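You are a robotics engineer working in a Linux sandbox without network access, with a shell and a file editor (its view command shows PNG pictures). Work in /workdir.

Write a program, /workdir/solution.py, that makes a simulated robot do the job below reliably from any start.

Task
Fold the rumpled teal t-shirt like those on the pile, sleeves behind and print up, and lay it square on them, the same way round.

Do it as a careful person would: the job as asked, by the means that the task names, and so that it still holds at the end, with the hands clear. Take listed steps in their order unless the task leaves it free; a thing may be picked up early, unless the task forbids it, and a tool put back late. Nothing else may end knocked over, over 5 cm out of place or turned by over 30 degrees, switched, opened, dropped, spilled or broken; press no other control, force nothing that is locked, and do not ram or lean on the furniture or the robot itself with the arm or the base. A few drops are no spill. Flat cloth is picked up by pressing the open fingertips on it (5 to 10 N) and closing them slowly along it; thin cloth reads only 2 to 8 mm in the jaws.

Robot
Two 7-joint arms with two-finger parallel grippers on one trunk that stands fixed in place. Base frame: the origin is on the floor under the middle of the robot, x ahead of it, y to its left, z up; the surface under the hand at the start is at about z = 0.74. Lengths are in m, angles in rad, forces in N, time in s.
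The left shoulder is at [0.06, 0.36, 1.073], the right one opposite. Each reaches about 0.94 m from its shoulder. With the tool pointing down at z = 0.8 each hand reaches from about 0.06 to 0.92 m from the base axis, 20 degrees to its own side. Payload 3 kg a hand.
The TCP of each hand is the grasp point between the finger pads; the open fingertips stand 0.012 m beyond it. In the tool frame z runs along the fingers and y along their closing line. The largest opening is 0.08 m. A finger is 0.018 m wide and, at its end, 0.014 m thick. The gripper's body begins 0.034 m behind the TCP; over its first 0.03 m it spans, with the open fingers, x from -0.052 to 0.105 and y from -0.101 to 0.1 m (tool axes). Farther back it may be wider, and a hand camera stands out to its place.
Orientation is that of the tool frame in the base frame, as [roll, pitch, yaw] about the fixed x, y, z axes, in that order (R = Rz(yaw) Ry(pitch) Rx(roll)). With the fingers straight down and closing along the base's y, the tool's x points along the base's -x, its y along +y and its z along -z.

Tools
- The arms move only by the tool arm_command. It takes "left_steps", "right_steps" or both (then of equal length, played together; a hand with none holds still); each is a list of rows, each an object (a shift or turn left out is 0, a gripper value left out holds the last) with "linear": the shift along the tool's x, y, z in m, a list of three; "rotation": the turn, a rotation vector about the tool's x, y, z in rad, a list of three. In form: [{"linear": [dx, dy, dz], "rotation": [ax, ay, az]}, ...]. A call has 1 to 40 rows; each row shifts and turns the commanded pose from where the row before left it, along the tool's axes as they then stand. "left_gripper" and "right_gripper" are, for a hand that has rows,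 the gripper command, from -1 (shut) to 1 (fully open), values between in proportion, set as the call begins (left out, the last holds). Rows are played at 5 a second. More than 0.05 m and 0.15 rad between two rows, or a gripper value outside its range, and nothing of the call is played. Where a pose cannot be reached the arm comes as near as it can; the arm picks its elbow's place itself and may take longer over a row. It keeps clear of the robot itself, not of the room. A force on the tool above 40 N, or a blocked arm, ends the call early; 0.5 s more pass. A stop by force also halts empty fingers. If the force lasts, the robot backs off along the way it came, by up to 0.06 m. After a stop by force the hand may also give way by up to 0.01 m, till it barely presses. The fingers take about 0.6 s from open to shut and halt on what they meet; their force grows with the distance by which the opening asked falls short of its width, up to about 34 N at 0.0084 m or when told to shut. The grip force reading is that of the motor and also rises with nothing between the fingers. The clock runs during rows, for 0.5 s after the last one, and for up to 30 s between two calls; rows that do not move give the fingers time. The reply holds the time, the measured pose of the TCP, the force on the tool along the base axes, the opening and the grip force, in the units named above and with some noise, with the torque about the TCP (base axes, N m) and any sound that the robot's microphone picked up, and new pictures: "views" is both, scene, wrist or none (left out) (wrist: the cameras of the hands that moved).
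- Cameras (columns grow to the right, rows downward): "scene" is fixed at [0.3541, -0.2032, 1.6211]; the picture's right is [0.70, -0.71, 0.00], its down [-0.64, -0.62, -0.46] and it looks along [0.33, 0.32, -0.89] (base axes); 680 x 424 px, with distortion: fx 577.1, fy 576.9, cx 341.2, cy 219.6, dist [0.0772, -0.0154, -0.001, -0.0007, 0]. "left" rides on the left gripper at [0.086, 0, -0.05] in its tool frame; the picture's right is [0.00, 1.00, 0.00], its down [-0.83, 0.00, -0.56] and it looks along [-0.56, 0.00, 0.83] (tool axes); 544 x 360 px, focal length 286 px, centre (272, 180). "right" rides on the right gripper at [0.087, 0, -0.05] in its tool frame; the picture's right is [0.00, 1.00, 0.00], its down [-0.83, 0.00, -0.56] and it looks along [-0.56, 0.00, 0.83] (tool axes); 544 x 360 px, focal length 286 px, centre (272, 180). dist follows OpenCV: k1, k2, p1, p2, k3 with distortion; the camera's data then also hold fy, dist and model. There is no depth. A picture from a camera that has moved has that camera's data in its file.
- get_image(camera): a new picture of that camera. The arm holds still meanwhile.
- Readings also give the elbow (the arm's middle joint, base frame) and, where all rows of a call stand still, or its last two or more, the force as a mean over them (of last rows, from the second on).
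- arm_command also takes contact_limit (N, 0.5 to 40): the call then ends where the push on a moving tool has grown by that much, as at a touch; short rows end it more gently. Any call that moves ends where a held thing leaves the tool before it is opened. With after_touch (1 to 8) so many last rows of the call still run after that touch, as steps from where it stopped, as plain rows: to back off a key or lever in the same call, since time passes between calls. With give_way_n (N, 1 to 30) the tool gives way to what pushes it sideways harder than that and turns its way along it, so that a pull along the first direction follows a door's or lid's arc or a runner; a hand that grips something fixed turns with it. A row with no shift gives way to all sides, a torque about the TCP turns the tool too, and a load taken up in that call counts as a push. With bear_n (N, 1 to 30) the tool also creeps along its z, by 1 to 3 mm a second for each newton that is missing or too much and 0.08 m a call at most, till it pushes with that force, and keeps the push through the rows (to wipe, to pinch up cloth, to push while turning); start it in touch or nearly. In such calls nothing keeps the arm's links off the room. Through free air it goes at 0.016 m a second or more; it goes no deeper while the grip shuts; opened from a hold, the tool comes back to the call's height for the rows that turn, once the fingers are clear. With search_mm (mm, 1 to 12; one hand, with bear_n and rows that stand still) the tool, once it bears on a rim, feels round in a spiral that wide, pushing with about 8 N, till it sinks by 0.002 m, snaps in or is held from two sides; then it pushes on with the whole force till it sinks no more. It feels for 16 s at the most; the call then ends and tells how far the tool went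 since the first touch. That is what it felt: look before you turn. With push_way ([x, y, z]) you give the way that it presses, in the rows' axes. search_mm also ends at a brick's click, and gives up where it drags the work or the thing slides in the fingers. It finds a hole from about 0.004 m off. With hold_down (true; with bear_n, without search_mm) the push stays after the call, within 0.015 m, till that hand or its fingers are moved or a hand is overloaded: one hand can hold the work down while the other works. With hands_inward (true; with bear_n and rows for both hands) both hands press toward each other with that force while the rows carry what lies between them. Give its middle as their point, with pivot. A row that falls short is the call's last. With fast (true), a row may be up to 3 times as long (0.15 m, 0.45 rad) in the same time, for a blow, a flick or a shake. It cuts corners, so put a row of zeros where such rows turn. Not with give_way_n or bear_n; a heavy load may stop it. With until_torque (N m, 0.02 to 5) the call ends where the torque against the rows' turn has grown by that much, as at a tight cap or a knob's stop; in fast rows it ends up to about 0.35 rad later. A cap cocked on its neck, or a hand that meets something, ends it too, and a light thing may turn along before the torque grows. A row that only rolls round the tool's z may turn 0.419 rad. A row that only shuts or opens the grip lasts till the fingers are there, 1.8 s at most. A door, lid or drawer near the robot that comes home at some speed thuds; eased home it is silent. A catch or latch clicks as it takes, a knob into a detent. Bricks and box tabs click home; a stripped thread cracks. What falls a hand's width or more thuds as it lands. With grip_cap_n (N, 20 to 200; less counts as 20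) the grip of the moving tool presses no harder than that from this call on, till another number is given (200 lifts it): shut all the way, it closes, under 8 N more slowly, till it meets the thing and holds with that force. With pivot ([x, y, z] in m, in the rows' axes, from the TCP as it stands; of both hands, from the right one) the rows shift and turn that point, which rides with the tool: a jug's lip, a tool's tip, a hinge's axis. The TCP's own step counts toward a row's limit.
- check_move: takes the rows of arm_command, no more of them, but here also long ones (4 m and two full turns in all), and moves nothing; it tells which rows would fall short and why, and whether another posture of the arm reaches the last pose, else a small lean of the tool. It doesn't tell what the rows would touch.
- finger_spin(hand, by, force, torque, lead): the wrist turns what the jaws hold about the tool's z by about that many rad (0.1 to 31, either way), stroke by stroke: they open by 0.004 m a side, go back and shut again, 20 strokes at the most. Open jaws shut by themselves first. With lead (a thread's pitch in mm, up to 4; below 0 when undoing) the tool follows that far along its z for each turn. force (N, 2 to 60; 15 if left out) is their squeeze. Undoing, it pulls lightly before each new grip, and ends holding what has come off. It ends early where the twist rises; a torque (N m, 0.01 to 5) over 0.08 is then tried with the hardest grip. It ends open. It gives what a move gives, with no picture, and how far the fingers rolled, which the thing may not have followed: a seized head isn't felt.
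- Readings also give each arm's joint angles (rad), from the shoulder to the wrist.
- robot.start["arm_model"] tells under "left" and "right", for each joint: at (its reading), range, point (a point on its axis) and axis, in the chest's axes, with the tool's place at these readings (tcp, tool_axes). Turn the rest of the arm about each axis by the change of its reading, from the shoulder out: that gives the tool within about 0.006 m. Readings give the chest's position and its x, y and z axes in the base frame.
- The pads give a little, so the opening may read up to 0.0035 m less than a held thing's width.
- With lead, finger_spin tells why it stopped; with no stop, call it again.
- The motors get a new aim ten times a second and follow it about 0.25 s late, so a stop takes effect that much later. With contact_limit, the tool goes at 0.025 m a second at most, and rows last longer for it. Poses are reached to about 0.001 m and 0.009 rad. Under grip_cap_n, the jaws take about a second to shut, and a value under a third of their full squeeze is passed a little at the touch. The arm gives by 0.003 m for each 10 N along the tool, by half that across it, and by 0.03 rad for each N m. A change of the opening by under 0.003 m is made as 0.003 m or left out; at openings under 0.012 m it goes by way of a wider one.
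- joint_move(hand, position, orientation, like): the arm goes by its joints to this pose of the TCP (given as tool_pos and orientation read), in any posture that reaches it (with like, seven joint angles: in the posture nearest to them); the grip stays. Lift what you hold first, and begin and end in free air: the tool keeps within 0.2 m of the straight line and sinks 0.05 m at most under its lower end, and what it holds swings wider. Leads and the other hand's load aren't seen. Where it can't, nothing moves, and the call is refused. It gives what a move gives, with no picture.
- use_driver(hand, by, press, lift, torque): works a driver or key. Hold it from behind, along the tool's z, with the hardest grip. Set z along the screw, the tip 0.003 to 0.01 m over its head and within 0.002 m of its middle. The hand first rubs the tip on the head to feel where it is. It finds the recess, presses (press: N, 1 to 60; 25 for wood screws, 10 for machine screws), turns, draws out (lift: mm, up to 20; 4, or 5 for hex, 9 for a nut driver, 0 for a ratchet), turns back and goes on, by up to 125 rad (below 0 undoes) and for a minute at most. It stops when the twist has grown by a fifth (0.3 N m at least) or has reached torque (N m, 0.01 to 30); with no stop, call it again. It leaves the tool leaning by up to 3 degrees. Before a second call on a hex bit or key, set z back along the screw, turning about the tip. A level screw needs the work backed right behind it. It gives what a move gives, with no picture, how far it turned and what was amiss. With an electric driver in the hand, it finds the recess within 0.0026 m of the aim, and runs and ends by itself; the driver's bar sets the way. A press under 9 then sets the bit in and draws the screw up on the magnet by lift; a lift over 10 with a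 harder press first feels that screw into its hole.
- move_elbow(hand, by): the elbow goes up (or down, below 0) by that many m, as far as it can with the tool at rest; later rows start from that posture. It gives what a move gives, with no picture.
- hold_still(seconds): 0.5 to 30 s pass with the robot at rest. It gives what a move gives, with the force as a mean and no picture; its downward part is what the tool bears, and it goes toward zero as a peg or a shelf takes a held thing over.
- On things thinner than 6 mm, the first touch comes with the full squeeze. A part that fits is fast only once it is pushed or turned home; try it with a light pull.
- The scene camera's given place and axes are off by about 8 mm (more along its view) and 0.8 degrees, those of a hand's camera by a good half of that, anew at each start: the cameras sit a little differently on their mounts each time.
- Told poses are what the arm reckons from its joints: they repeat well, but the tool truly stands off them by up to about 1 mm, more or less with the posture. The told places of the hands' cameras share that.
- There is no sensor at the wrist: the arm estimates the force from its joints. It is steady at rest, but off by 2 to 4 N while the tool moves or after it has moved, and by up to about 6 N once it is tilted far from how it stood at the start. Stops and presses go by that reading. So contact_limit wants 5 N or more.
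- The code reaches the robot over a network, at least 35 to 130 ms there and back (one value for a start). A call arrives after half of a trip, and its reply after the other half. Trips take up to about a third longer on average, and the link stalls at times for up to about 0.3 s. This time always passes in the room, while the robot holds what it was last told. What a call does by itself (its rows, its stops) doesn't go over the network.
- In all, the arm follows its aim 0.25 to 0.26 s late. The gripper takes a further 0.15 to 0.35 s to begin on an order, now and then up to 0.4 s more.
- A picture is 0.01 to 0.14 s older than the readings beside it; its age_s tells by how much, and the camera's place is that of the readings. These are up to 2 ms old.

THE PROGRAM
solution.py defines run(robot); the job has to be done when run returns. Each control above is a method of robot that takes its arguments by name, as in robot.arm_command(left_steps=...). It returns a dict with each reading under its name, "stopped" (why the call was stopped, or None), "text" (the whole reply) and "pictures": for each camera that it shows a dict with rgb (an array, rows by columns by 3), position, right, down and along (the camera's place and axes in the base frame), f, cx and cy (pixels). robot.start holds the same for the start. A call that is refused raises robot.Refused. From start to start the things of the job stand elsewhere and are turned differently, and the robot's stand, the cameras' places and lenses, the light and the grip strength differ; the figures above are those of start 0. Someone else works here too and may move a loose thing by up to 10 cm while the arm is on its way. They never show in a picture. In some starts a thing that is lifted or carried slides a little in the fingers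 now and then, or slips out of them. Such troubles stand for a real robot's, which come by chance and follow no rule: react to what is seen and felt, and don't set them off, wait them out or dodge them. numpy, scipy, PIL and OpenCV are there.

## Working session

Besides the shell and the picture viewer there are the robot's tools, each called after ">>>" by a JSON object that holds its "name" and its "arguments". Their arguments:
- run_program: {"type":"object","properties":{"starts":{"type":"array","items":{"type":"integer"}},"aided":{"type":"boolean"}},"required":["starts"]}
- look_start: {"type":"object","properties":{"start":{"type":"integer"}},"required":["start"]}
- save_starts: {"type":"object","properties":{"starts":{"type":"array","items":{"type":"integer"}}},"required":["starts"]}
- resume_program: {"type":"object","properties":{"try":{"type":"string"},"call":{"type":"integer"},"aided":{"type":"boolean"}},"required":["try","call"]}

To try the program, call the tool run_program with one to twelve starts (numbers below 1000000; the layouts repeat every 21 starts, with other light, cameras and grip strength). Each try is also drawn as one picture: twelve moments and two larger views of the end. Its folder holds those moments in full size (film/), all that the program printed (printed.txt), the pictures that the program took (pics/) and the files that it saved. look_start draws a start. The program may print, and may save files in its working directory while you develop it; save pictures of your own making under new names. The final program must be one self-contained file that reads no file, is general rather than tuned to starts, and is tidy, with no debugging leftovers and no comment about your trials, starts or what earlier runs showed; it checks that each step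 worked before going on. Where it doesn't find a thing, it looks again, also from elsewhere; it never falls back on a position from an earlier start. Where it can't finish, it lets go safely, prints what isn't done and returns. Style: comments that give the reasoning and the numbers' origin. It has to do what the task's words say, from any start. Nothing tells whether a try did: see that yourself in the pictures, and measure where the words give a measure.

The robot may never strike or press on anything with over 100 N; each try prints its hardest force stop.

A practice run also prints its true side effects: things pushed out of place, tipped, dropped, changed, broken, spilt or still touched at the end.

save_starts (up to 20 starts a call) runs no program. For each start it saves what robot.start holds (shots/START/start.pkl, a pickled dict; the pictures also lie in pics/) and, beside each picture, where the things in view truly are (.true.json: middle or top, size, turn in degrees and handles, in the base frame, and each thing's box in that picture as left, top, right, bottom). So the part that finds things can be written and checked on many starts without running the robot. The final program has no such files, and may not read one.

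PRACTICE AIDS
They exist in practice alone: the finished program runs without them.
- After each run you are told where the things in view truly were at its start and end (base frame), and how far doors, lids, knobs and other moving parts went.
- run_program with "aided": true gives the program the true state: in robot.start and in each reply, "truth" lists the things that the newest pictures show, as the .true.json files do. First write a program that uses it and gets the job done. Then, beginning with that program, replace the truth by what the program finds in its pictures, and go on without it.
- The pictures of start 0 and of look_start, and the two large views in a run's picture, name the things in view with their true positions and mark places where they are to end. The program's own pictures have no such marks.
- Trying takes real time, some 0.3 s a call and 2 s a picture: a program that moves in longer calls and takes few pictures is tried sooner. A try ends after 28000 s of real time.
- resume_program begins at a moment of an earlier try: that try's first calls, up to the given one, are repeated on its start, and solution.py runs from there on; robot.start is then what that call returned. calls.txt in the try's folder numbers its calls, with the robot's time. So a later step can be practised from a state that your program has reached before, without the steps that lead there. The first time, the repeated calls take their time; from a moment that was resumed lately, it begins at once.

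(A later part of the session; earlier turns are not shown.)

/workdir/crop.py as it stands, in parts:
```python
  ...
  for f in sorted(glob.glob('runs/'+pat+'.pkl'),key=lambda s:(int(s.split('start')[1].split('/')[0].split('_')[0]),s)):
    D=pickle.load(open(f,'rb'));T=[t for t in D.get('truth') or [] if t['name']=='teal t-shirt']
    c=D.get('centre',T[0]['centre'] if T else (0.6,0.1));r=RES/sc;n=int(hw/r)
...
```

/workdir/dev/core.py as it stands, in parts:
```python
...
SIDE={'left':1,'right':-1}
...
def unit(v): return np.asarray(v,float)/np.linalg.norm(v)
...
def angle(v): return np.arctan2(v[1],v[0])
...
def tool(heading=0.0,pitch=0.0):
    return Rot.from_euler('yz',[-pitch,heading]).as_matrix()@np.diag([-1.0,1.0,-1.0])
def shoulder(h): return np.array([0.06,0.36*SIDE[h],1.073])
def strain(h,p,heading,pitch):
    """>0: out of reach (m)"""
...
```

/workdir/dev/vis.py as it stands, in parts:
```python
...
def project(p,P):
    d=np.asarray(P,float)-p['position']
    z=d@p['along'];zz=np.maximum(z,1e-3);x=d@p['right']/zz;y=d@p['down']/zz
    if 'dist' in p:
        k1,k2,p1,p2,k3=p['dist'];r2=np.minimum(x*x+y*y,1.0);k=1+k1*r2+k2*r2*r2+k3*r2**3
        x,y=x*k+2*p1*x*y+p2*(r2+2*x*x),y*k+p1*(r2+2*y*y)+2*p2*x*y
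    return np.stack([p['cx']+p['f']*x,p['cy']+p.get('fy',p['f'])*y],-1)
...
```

View /workdir/m.png

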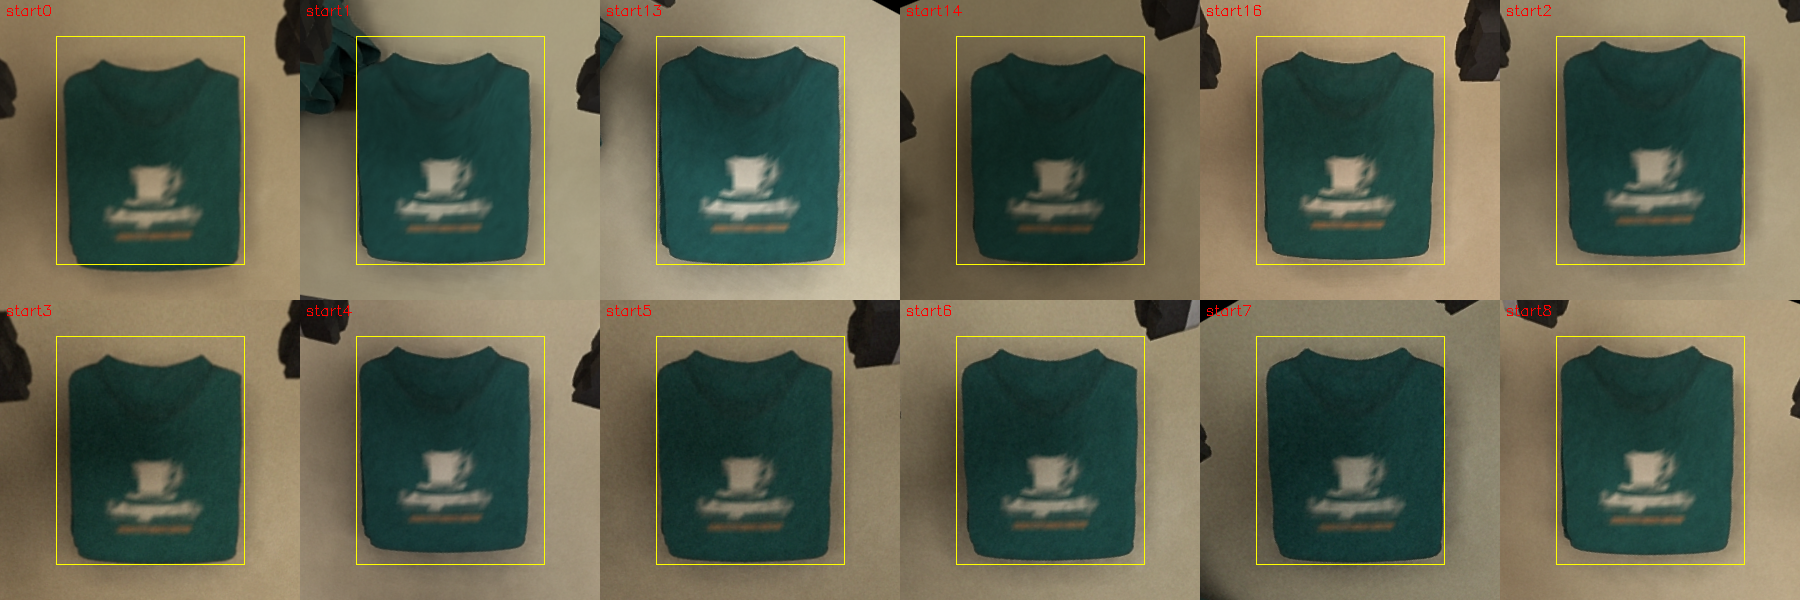

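View /workdir/m_o.png

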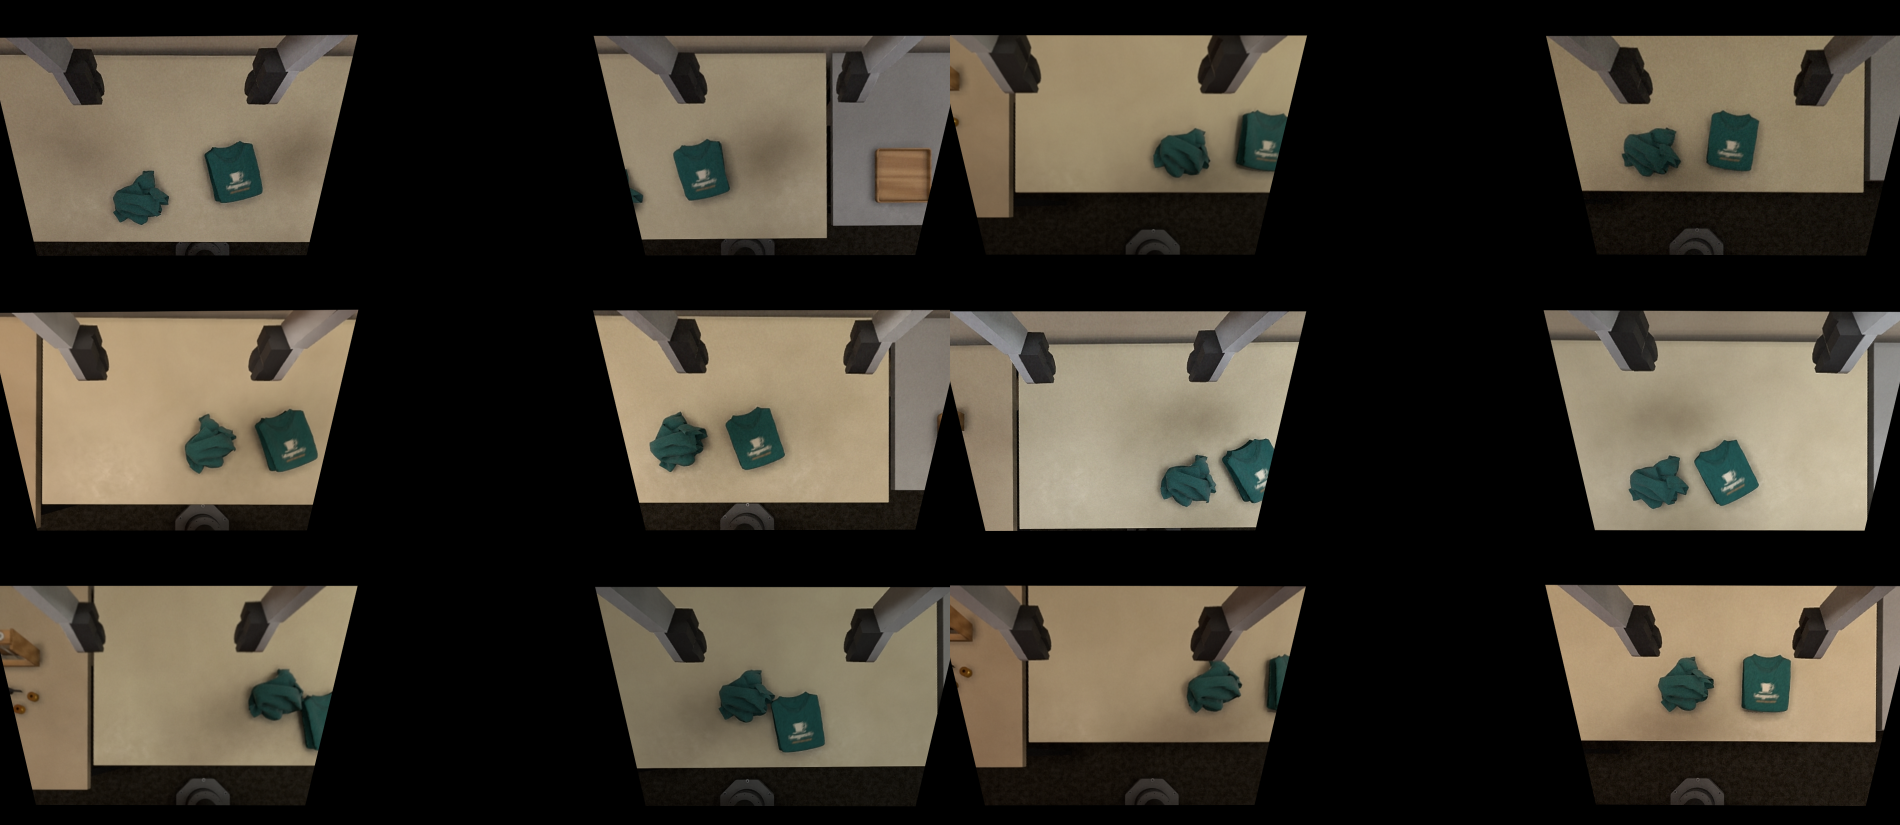

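```bash
cd /workdir && cat > /tmp/c.py <<'E'
import sys,glob,os
os.chdir('/workdir');sys.path.insert(0,'dev')
exec(open('dev/core.py').read());exec(open('dev/vis.py').read())
CAM=np.array([[0,1,0],[-0.83,0,-0.56],[-0.56,0,0.83]]).T;CAM=CAM/np.linalg.norm(CAM,axis=0);CP=np.array([0.086,0,-0.05])
def cam(p,hd,pt,e=np.zeros(6)):
    R=tool(hd,pt);C=R@CAM;o=p+R@CP+C@e[:3];C=C@Rot.from_rotvec(e[3:]).as_matrix()
    return dict(position=o,right=C[:,0],down=C[:,1],along=C[:,2],f=286,cx=272,cy=180)
def back(c,uv,z):
    d=c['right']*(uv[0]-272)/286+c['down']*(uv[1]-180)/286+c['along'];return (c['position']+d*(z-c['position'][2])/d[2])[:2]
def view(h,X,hd,pt,dist,uv):
    c=cam(np.zeros(3),hd,pt);d=unit(c['right']*uv[0]+c['down']*uv[1]+c['along'])
    return X-d*dist-c['position'],hd,pt
def J(v,X):
    f=lambda x:project(cam(*v,x[:6]),X+x[6:]);return np.array([(f(1e-5*np.eye(9)[i])-f(np.zeros(9)))/1e-5 for i in range(9)]).T
def Jo(v,pts_):
    out=[]
    for q in pts_:
        uv=project(cam(*v),q);out+=list(np.array([(back(cam(*v,1e-5*np.eye(6)[i]),uv,q[2])-q[:2])/1e-5 for i in range(6)]).T)
    return np.array(out)
Q=[np.array([x,y,0.742]) for x in (0.45,0.78) for y in (-0.12,0.32)]
O=Jo((np.array([0.58,0.1,1.2]),0,-0.45),Q)
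pri=np.diag(1/np.array([.004]*3+[.007]*3+[1,1,1])**2)
print('prior',np.sqrt(np.diag(O@np.linalg.inv(pri)[:6,:6]@O.T))*1000)
for h,X in (('right',(0.67,-0.41)),('right',(0.43,-0.26)),('left',(0.67,-0.41)),('left',(0.55,-0.3)),('left',(0.52,0.02))):
    X=np.array([*X,0.778]);C=[];rad=angle(X-shoulder(h))
    for dh in np.arange(-1.6,3.3,0.8):
      for pt in (-0.45,0,0.4):
        for dist in (0.22,0.35,0.5,0.62):
          for uv in ((0,0.3),(0,-0.35),(0.6,-0.3),(-0.6,-0.3),(0.6,0.1),(-0.6,0.1)):
            v=view(h,X,rad-SIDE[h]*dh,pt,dist,uv)
            if v[0][2]>0.88 and v[0][0]>0.35 and strain(h,*v)<-0.005: C.append(((round(dh,1),pt,dist,uv),J(v,X)/np.hypot(0.3,0.0007*286/dist),v))
    H=pri.copy();print(h,X,len(C))
    for k in range(6):
        sc=[np.trace(O@np.linalg.inv(H+j.T@j)[:6,:6]@O.T) for _,j,_ in C];i=np.argmin(sc);H=H+C[i][1].T@C[i][1]
        print('  ',C[i][0],C[i][2][0],'rms mm %.1f'%(1000*np.sqrt(sc[i]/8)))
E
python3 /tmp/c.py
```

```text
prior [5.795 6.198 5.795 6.198 6.627 6.468 6.627 6.468]
right [ 0.67  -0.41   0.778] 234
   (np.float64(0.8), 0, 0.62, (0, 0.3)) [ 0.373 -0.669  1.121] rms mm 6.3
   (np.float64(3.2), -0.45, 0.62, (0, -0.35)) [ 0.495 -0.406  1.304] rms mm 4.7
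   (np.float64(0.0), -0.45, 0.5, (-0.6, 0.1)) [ 0.643 -0.151  1.112] rms mm 1.9
   (np.float64(-0.8), 0.4, 0.35, (0.6, -0.3)) [ 0.474 -0.446  0.997] rms mm 1.1
   (np.float64(3.2), -0.45, 0.62, (0.6, 0.1)) [ 0.75  -0.094  1.212] rms mm 0.8
   (np.float64(-0.8), -0.45, 0.62, (0.6, 0.1)) [ 0.379 -0.556  1.212] rms mm 0.7
right [ 0.43  -0.26   0.778] 213
   (np.float64(1.6), -0.45, 0.62, (0, 0.3)) [ 0.489 -0.457  1.258] rms mm 6.3
   (np.float64(-1.6), -0.45, 0.62, (0, -0.35)) [ 0.471 -0.43   1.304] rms mm 4.7
   (np.float64(3.2), 0.4, 0.5, (0.6, -0.3)) [0.523 0.034 1.096] rms mm 1.7
   (np.float64(-0.8), 0.4, 0.62, (-0.6, -0.3)) [0.374 0.133 1.176] rms mm 0.9
   (np.float64(0.8), -0.45, 0.22, (-0.6, -0.3)) [ 0.375 -0.134  0.884] rms mm 0.8
   (np.float64(1.6), -0.45, 0.62, (0.6, 0.1)) [ 0.755 -0.238  1.212] rms mm 0.7
left [ 0.67  -0.41   0.778] 35
   (np.float64(0.0), 0, 0.62, (0, 0.3)) [ 0.425 -0.101  1.121] rms mm 6.3
   (np.float64(2.4), -0.45, 0.62, (0.6, -0.3)) [ 0.586 -0.084  1.227] rms mm 4.7
   (np.float64(0.8), 0.4, 0.5, (0.6, 0.1)) [ 0.452 -0.097  0.963] rms mm 2.1
   (np.float64(0.0), 0.4, 0.62, (-0.6, -0.3)) [ 0.758 -0.023  1.176] rms mm 1.3
   (np.float64(-1.6), -0.45, 0.5, (-0.6, 0.1)) [ 0.469 -0.245  1.112] rms mm 0.9
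   (np.float64(1.6), -0.45, 0.62, (0.6, 0.1)) [ 0.538 -0.112  1.212] rms mm 0.8
left [ 0.55  -0.3    0.778] 98
   (np.float64(0.8), 0.4, 0.62, (0, 0.3)) [0.63 0.19 0.94] rms mm 6.3
   (np.float64(3.2), -0.45, 0.62, (0, -0.35)) [ 0.454 -0.154  1.304] rms mm 4.7
   (np.float64(1.6), -0.45, 0.62, (0.6, 0.1)) [0.428 0.002 1.212] rms mm 2.1
   (np.float64(-0.8), 0.4, 0.5, (-0.6, -0.3)) [ 0.403 -0.029  1.096] rms mm 1.3
   (np.float64(-1.6), -0.45, 0.5, (-0.6, 0.1)) [ 0.354 -0.128  1.112] rms mm 1.0
   (np.float64(0.0), 0.4, 0.35, (0.6, -0.3)) [ 0.352 -0.326  0.997] rms mm 0.8
left [0.52  0.02  0.778] 223
   (np.float64(0.0), -0.45, 0.62, (0, 0.3)) [0.355 0.142 1.258] rms mm 6.3
   (np.float64(3.2), -0.45, 0.62, (0, -0.35)) [0.386 0.132 1.304] rms mm 4.7
   (np.float64(-0.8), 0.4, 0.5, (0.6, -0.3)) [ 0.382 -0.255  1.096] rms mm 1.7
   (np.float64(0.8), 0.4, 0.62, (-0.6, 0.1)) [0.785 0.433 1.01 ] rms mm 0.9
   (np.float64(-0.8), -0.45, 0.35, (-0.6, 0.1)) [0.474 0.194 0.987] rms mm 0.8
   (np.float64(-1.6), 0.4, 0.22, (-0.6, -0.3)) [0.416 0.062 0.911] rms mm 0.7
```

```bash
mkdir -p /workdir/src && cd /workdir/src && cat > a_head.py <<'E'
"""Fold the rumpled t-shirt like those on the pile and lay it on them."""
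import itertools

import cv2
import numpy as np
from scipy import ndimage
from scipy.optimize import least_squares
from scipy.spatial.transform import Rotation

HANDS = ("left", "right")
SIDE = {"left": 1, "right": -1}
OTHER = {"left": "right", "right": "left"}

TABLE = 0.74
PILE_TOP = TABLE + 0.042            # two folded shirts of 21 mm
PILE_SIZE = np.array([0.213, 0.176])  # outline of a folded shirt: length, width


class Setback(Exception):
    """A step did not come out as planned; the shirt has to be looked at anew."""


# ---------------------------------------------------------------- plane geometry

def wrap(a):
    return (a + np.pi) % (2 * np.pi) - np.pi


def unit(v):
    return np.asarray(v, float) / np.linalg.norm(v)


def way(a):
    return np.array([np.cos(a), np.sin(a)])


def angle(v):
    return np.arctan2(v[1], v[0])


def across(v):
    """v turned a quarter to the left."""
    return np.array([-v[1], v[0]])


def at(p, z):
    return np.array([p[0], p[1], z])


class Frame:
    """A place in the table's plane with two unit axes, which may be mirrored."""

    def __init__(self, origin, heading, mirror=1):
        self.origin, self.heading, self.mirror = np.asarray(origin, float), heading, mirror
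        self.along = way(heading)
        self.aside = mirror * across(self.along)

    def world(self, local):
        return self.origin + np.asarray(local) @ [self.along, self.aside]

    def local(self, points):
        return (np.asarray(points)[..., :2] - self.origin) @ np.transpose([self.along, self.aside])

    def beyond(self, points, size):
        """How far points lie outside a rectangle of that size round the origin."""
        return (np.abs(self.local(points)) - size / 2).max(-1)


E
cat > b_vision.py <<'E'
# ---------------------------------------------------------------- pictures

# Pictures are redrawn as maps of the table: rows run towards the robot, columns to its right.
CELL = 0.002
MAP_CORNER = np.array([1.2, 0.95])
MAP = MAP_CORNER - CELL * np.stack(np.mgrid[:550, :900], -1)


def project(picture, points):
    """Pixels of points in a hand camera's picture."""
    d = np.asarray(points, float) - picture["position"]
    depth = np.maximum(d @ picture["along"], 1e-3)
    return np.stack([picture["cx"] + picture["f"] * (d @ picture["right"]) / depth,
                     picture["cy"] + picture["f"] * (d @ picture["down"]) / depth], -1)


def redraw(picture, z):
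    """The picture as a map of the level z, black where the camera does not look."""
    pixels = project(picture, np.dstack([MAP, np.full(MAP.shape[:2], z)])).astype("f4")
    return cv2.remap(picture["rgb"].astype("f4"), pixels[..., 0], pixels[..., 1], cv2.INTER_LINEAR)


def teal(image):
    """Green against red is 0.3 on the cloth, and 0 or less on table, floor and robot."""
    red, green, _ = cv2.split(cv2.GaussianBlur(image, (0, 0), 0.8))
    return (green - red) / (green + red + 12) > 0.09


def regions(mask, least):
    """The connected parts of a mask of at least that area (m²), largest first."""
    labels, count = ndimage.label(mask)
    areas = np.bincount(labels.ravel(), minlength=count + 1)[1:] * CELL ** 2
    return [labels == i + 1 for i in np.argsort(-areas) if areas[i] >= least]


def cloth_and_print(image):
    """Masks of all cloth, and of what it encloses that is brighter than itself."""
    plain = ndimage.binary_opening(teal(image))
    cloth = ndimage.binary_fill_holes(plain)
    red = image[..., 0]
    return cloth, cloth & ~plain & (red > 1.5 * np.median(red[plain]) if plain.any() else False)


def edge_distance(mask):
    """A function for the distance of points from the mask's edge, negative inside."""
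    field = CELL * (cv2.distanceTransform((~mask).astype("u1"), cv2.DIST_L2, 5)
                    - cv2.distanceTransform(mask.astype("u1"), cv2.DIST_L2, 5))
    return lambda points: ndimage.map_coordinates(
        field, np.moveaxis((MAP_CORNER - points) / CELL, -1, 0), order=1, mode="nearest")


def rim(mask):
    """The points along the outline of a mask, in order."""
    contours, _ = cv2.findContours(mask.astype("u1"), cv2.RETR_EXTERNAL, cv2.CHAIN_APPROX_NONE)
    column, row = max(contours, key=len)[:, 0].T
    return MAP[row, column]


def trace(corners, step=0.008):
    """Points along a line through these corners."""
    corners = np.asarray(corners, float)
    run = np.r_[0, np.cumsum(np.linalg.norm(np.diff(corners, axis=0), axis=1))]
    marks = np.linspace(0, run[-1], int(run[-1] / step) + 1)
    return np.stack([np.interp(marks, run, c) for c in corners.T], -1)


def settle(distance, outline, frame):
    """Shift and turn a frame till an outline given in it lies on the mask's edge.

    Returns the new frame and the outline's distances from the edge."""
    middle = outline.mean(0)

    def moved(x):
        turned = Frame((0, 0), frame.heading + x[2], frame.mirror)
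        return Frame(frame.world(middle) + x[:2] - turned.world(middle), turned.heading, frame.mirror)

    # Misfits over 3 mm count for less and less, so a hidden stretch does not pull.
    fit = least_squares(lambda x: np.r_[distance(moved(x).world(outline)), 0.05 * x[:2], 0.01 * x[2]],
                        np.zeros(3), loss="cauchy", f_scale=0.003, x_scale=[1, 1, 8])
    return moved(fit.x), fit.fun[:-3]


# The outline of a folded shirt, from its middle towards the collar and to its side: the
# shoulders slope, the collar's corners stand highest. Its print lies 45 mm below the middle.
FOLDED = trace([(0.097, 0), (0.106, 0.048), (0.088, 0.086), (-0.1, 0.084), (-0.106, 0.07),
                (-0.106, -0.07), (-0.1, -0.084), (0.088, -0.086), (0.106, -0.048), (0.097, 0)])
PRINT_BELOW = 0.045


def print_marks(image):
    """The middles of all prints in a map, each weighted by its brightness."""
    _, ink = cloth_and_print(image)
    marks = []
    for patch in regions(ndimage.binary_dilation(ink, iterations=5), 0.003):
        red = image[..., 0][patch]
        weight = np.maximum(red - np.percentile(red, 25) * 1.25, 0)
        marks.append(weight @ MAP[patch] / weight.sum())
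    return marks


def find_folded(picture, z):
    """Frames of all folded shirts that show their print, the best fitting first."""
    image = redraw(picture, z)
    distance = edge_distance(cloth_and_print(image)[0])
    found = []
    for mark in print_marks(image):
        guesses = [Frame(mark + PRINT_BELOW * way(a), a) for a in np.arange(0, 2 * np.pi, 0.05)]
        guess = min(guesses, key=lambda f: np.minimum(np.abs(distance(f.world(FOLDED))), 0.02).mean())
        frame, gaps = settle(distance, FOLDED, guess)
        if np.mean(np.abs(gaps) < 0.008) > 0.6 and gaps.max() < 0.02:
            found.append((np.abs(gaps).mean(), frame))
    return [frame for _, frame in sorted(found, key=lambda f: f[0])]


# Half the flat shirt's outline, measured in pictures: from the middle of the hem towards
# the collar, and towards one side.
LENGTH, HALF_WIDTH = 0.44, 0.154
SLEEVE_TIP = np.array([0.335, 0.25])
YOKE = trace([(0.44, -0.048), (0.428, -0.02), (0.428, 0.02), (0.44, 0.048), (0.431, 0.06),
              (0.397, 0.155), SLEEVE_TIP, (0.283, 0.215)])
UNDERARM = trace([(0.283, 0.215), (0.258, 0.198), (0.272, 0.16), (0.2, 0.157)])
FLANK = trace([(0.2, 0.157), (0, HALF_WIDTH), (0, 0.06)])


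def find_side(mask):
    """Look for one side of the shirt lying flat: neck, shoulder, sleeve and flank.

    Returns the frames that fit the yoke and the flank, each with its misfits."""
    distance = edge_distance(mask)
    outline = np.vstack([YOKE, UNDERARM, FLANK[:20]])[::2]
    tips = rim(mask)[::2]
    guesses = []
    for mirror, heading in itertools.product((1, -1), np.arange(0, 2 * np.pi, 0.07)):
        turned = Frame((0, 0), heading, mirror)
        gaps = distance(tips[:, None] + turned.world(outline - SLEEVE_TIP))
        # Other cloth may hide an edge, but no edge can lie on the bare table.
        cost = np.where(gaps > 0, gaps, np.minimum(-gaps, 0.012)).mean(1)
        guesses.append((cost.min(), Frame(tips[cost.argmin()] - turned.world(SLEEVE_TIP), heading, mirror)))
    fits = [settle(distance, YOKE, f) for _, f in sorted(guesses, key=lambda g: g[0])[:4]]
    yoke = min(fits, key=lambda fit: np.abs(fit[1]).mean())
    return yoke, settle(distance, FLANK, yoke[0])


E
cat > /tmp/d.py <<'E'
import sys,glob,os,pickle,time
os.chdir('/workdir')
exec(open('src/a_head.py').read());exec(open('src/b_vision.py').read())
for d in sorted(glob.glob('runs/006_*')):
  for n in ('sr','pr'):
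    D=pickle.load(open(d+'/%s.pkl'%n,'rb'));T=[t for t in D['truth'] if t['name'].startswith('folded') and t['centre'][2]>0.76][0]
    t=time.time();F=find_folded(D['pic'],0.777)
    print(d[9:],n,[(np.round(1000*(f.origin-T['centre'][:2])),round(np.degrees(wrap(f.heading))-T['yaw']-90,1)) for f in F],round(time.time()-t,2),end='; ')
  print()
ims=[]
for f in sorted(glob.glob('runs/010_*/*_diag.pkl'))+sorted(glob.glob('runs/010_start[169]*/*_side0.pkl')):
    D=pickle.load(open(f,'rb'));T=[t for t in D['truth'] if t['name']=='teal t-shirt'][0]
    im=redraw(D['pic'],0.743);m=min(regions(cloth_and_print(im)[0],0.01),key=lambda m:np.linalg.norm(MAP[m].mean(0)-T['centre'][:2]))
    t=time.time();(y,gy),(k,gk)=find_side(m);t=time.time()-t
    im=np.ascontiguousarray(im[...,::-1].astype('u1'))
    for P,c in ((y.world(np.vstack([YOKE,UNDERARM])),(0,0,255)),(k.world(FLANK),(0,255,255))):
        for q in ((MAP_CORNER-P)/CELL).round().astype(int): cv2.circle(im,(q[1],q[0]),1,c,-1)
    im=im[180:460,250:580].copy();cv2.putText(im,'%s y%.1f/%.0f k%.1f/%.0f %.1fs'%(f[14:17],1000*np.abs(gy).mean(),1000*np.abs(gy).max(),1000*np.abs(gk).mean(),1000*np.abs(gk).max(),t),(3,15),0,0.5,(0,0,0));ims.append(im)
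while len(ims)%5: ims.append(ims[0]*0)
cv2.imwrite('m.png',np.vstack([np.hstack(ims[i:i+5]) for i in range(0,len(ims),5)]))
E
python3 /tmp/d.py
```

```text
Traceback (most recent call last):
  File "/tmp/d.py", line 6, in <module>
    D=pickle.load(open(d+'/%s.pkl'%n,'rb'));T=[t for t in D['truth'] if t['name'].startswith('folded') and t['centre'][2]>0.76][0]
                                              ~~~~~~~~~~~~~~~~~~~~~~~~~~~~~~~~~~~~~~~~~~~~~~~~~~~~~~~~~~~~~~~~~~~~~~~~~~~~~~~~~^^^
IndexError: list index out of range
```

View /workdir/m.png

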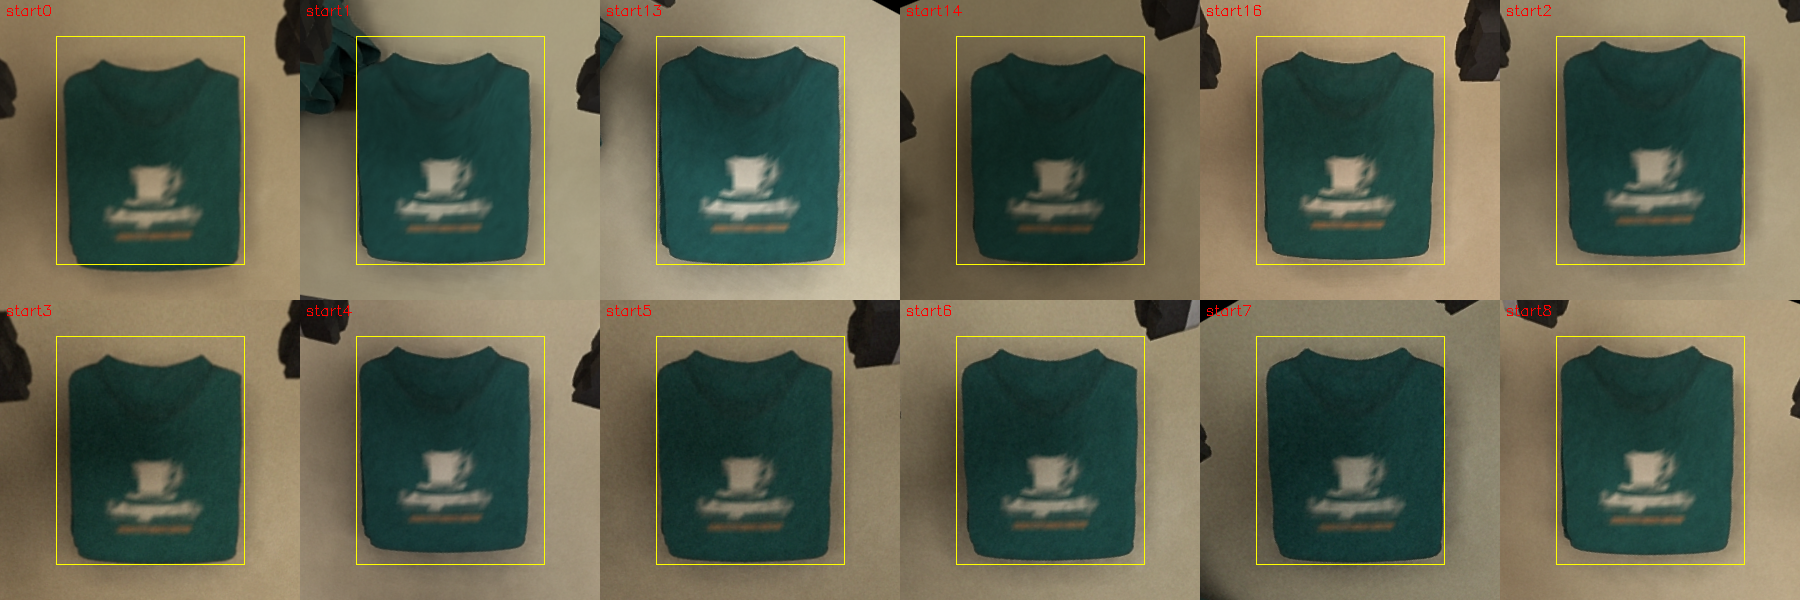

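```bash
cd /workdir && sed -i "s/D=pickle.load(open(d+'\/%s.pkl'%n,'rb'));T=\[t for t in D\['truth'\]/D=pickle.load(open(d+'\/%s.pkl'%n,'rb'));T=[t for t in pickle.load(open(d+'\/pr.pkl','rb'))['truth']/" /tmp/d.py && python3 /tmp/d.py; python3 -c "
import pickle;D=pickle.load(open('/workdir/runs/010_start3/021_diag.pkl','rb'));print({k:v for k,v in D['pic'].items() if k!='rgb'})
import glob
for s in range(20):
    S=pickle.load(open('/workdir/shots/%d/start.pkl'%s,'rb'));print(s,[(c,round(p['f']),'dist' in p) for c,p in S['pictures'].items()],end=';')"
```

```text
start0 sr [(array([-21.,   2.]), np.float64(0.6))] 0.18; start0 pr [(array([-15.,  -1.]), np.float64(0.9))] 0.15; 
start1 sr [(array([-7., 12.]), np.float64(0.8))] 0.15; start1 pr [(array([-8.,  6.]), np.float64(0.4))] 0.16; 
start13 sr [(array([-4., -2.]), np.float64(-0.5))] 0.15; start13 pr [(array([-2., -5.]), np.float64(0.3))] 0.16; 
start14 sr [(array([-13.,  -8.]), np.float64(-1.4))] 0.15; start14 pr [(array([-9., -3.]), np.float64(-0.7))] 0.15; 
start16 sr [(array([-9.,  7.]), np.float64(-0.2))] 0.15; start16 pr [(array([-7.,  2.]), np.float64(0.4))] 0.15; 
start2 sr [(array([ 2., -3.]), np.float64(0.5))] 0.15; start2 pr [(array([ 2., -3.]), np.float64(1.5))] 0.16; 
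start3 sr [(array([-9., -6.]), np.float64(-0.9))] 0.15; start3 pr [(array([-8., -4.]), np.float64(0.3))] 0.15; 
start4 sr [(array([ 2., -1.]), np.float64(-0.3))] 0.16; start4 pr [(array([2., 6.]), np.float64(-0.2))] 0.16; 
start5 sr [(array([-7.,  8.]), np.float64(0.1))] 0.15; start5 pr [(array([-5.,  7.]), np.float64(1.1))] 0.15; 
start6 sr [(array([-4.,  7.]), np.float64(0.9))] 0.15; start6 pr [(array([-3.,  2.]), np.float64(1.1))] 0.16; 
start7 sr [(array([-10.,  -3.]), np.float64(0.5))] 0.15; start7 pr [(array([-7., -4.]), np.float64(-0.0))] 0.16; 
start8 sr [(array([-1.,  3.]), np.float64(-0.1))] 0.16; start8 pr [(array([0., 3.]), np.float64(-0.4))] 0.15; 
{'position': array([0.5269, 0.1009, 1.2832]), 'right': array([-9.0e-04,  1.0e+00, -1.1e-03]), 'down': array([0.9895, 0.0011, 0.1442]), 'along': array([ 0.1442, -0.001 , -0.9895]), 'f': 285.6, 'cx': 272.0, 'cy': 180.0, 'age_s': 0.11}
0 [('scene', 577, True), ('right', 286, False), ('left', 286, False)];1 [('scene', 577, True), ('right', 286, False), ('left', 286, False)];2 [('scene', 577, True), ('right', 286, False), ('left', 286, False)];3 [('scene', 577, True), ('right', 286, False), ('left', 286, False)];4 [('scene', 577, True), ('right', 286, False), ('left', 286, False)];5 [('scene', 577, True), ('right', 286, False), ('left', 286, False)];6 [('scene', 577, True), ('right', 286, False), ('left', 286, False)];7 [('scene', 577, True), ('right', 286, False), ('left', 286, False)];8 [('scene', 577, True), ('right', 286, False), ('left', 286, False)];9 [('scene', 577, True), ('right', 286, False), ('left', 286, False)];10 [('scene', 577, True), ('right', 286, False), ('left', 286, False)];11 [('scene', 577, True), ('right', 286, False), ('left', 286, False)];12 [('scene', 577, True), ('right', 286, False), ('left',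 286, False)];13 [('scene', 577, True), ('right', 286, False), ('left', 286, False)];14 [('scene', 577, True), ('right', 286, False), ('left', 286, False)];15 [('scene', 577, True), ('right', 286, False), ('left', 286, False)];16 [('scene', 577, True), ('right', 286, False), ('left', 286, False)];17 [('scene', 577, True), ('right', 286, False), ('left', 286, False)];18 [('scene', 577, True), ('right', 286, False), ('left', 286, False)];19 [('scene', 577, True), ('right', 286, False), ('left', 286, False)];
```

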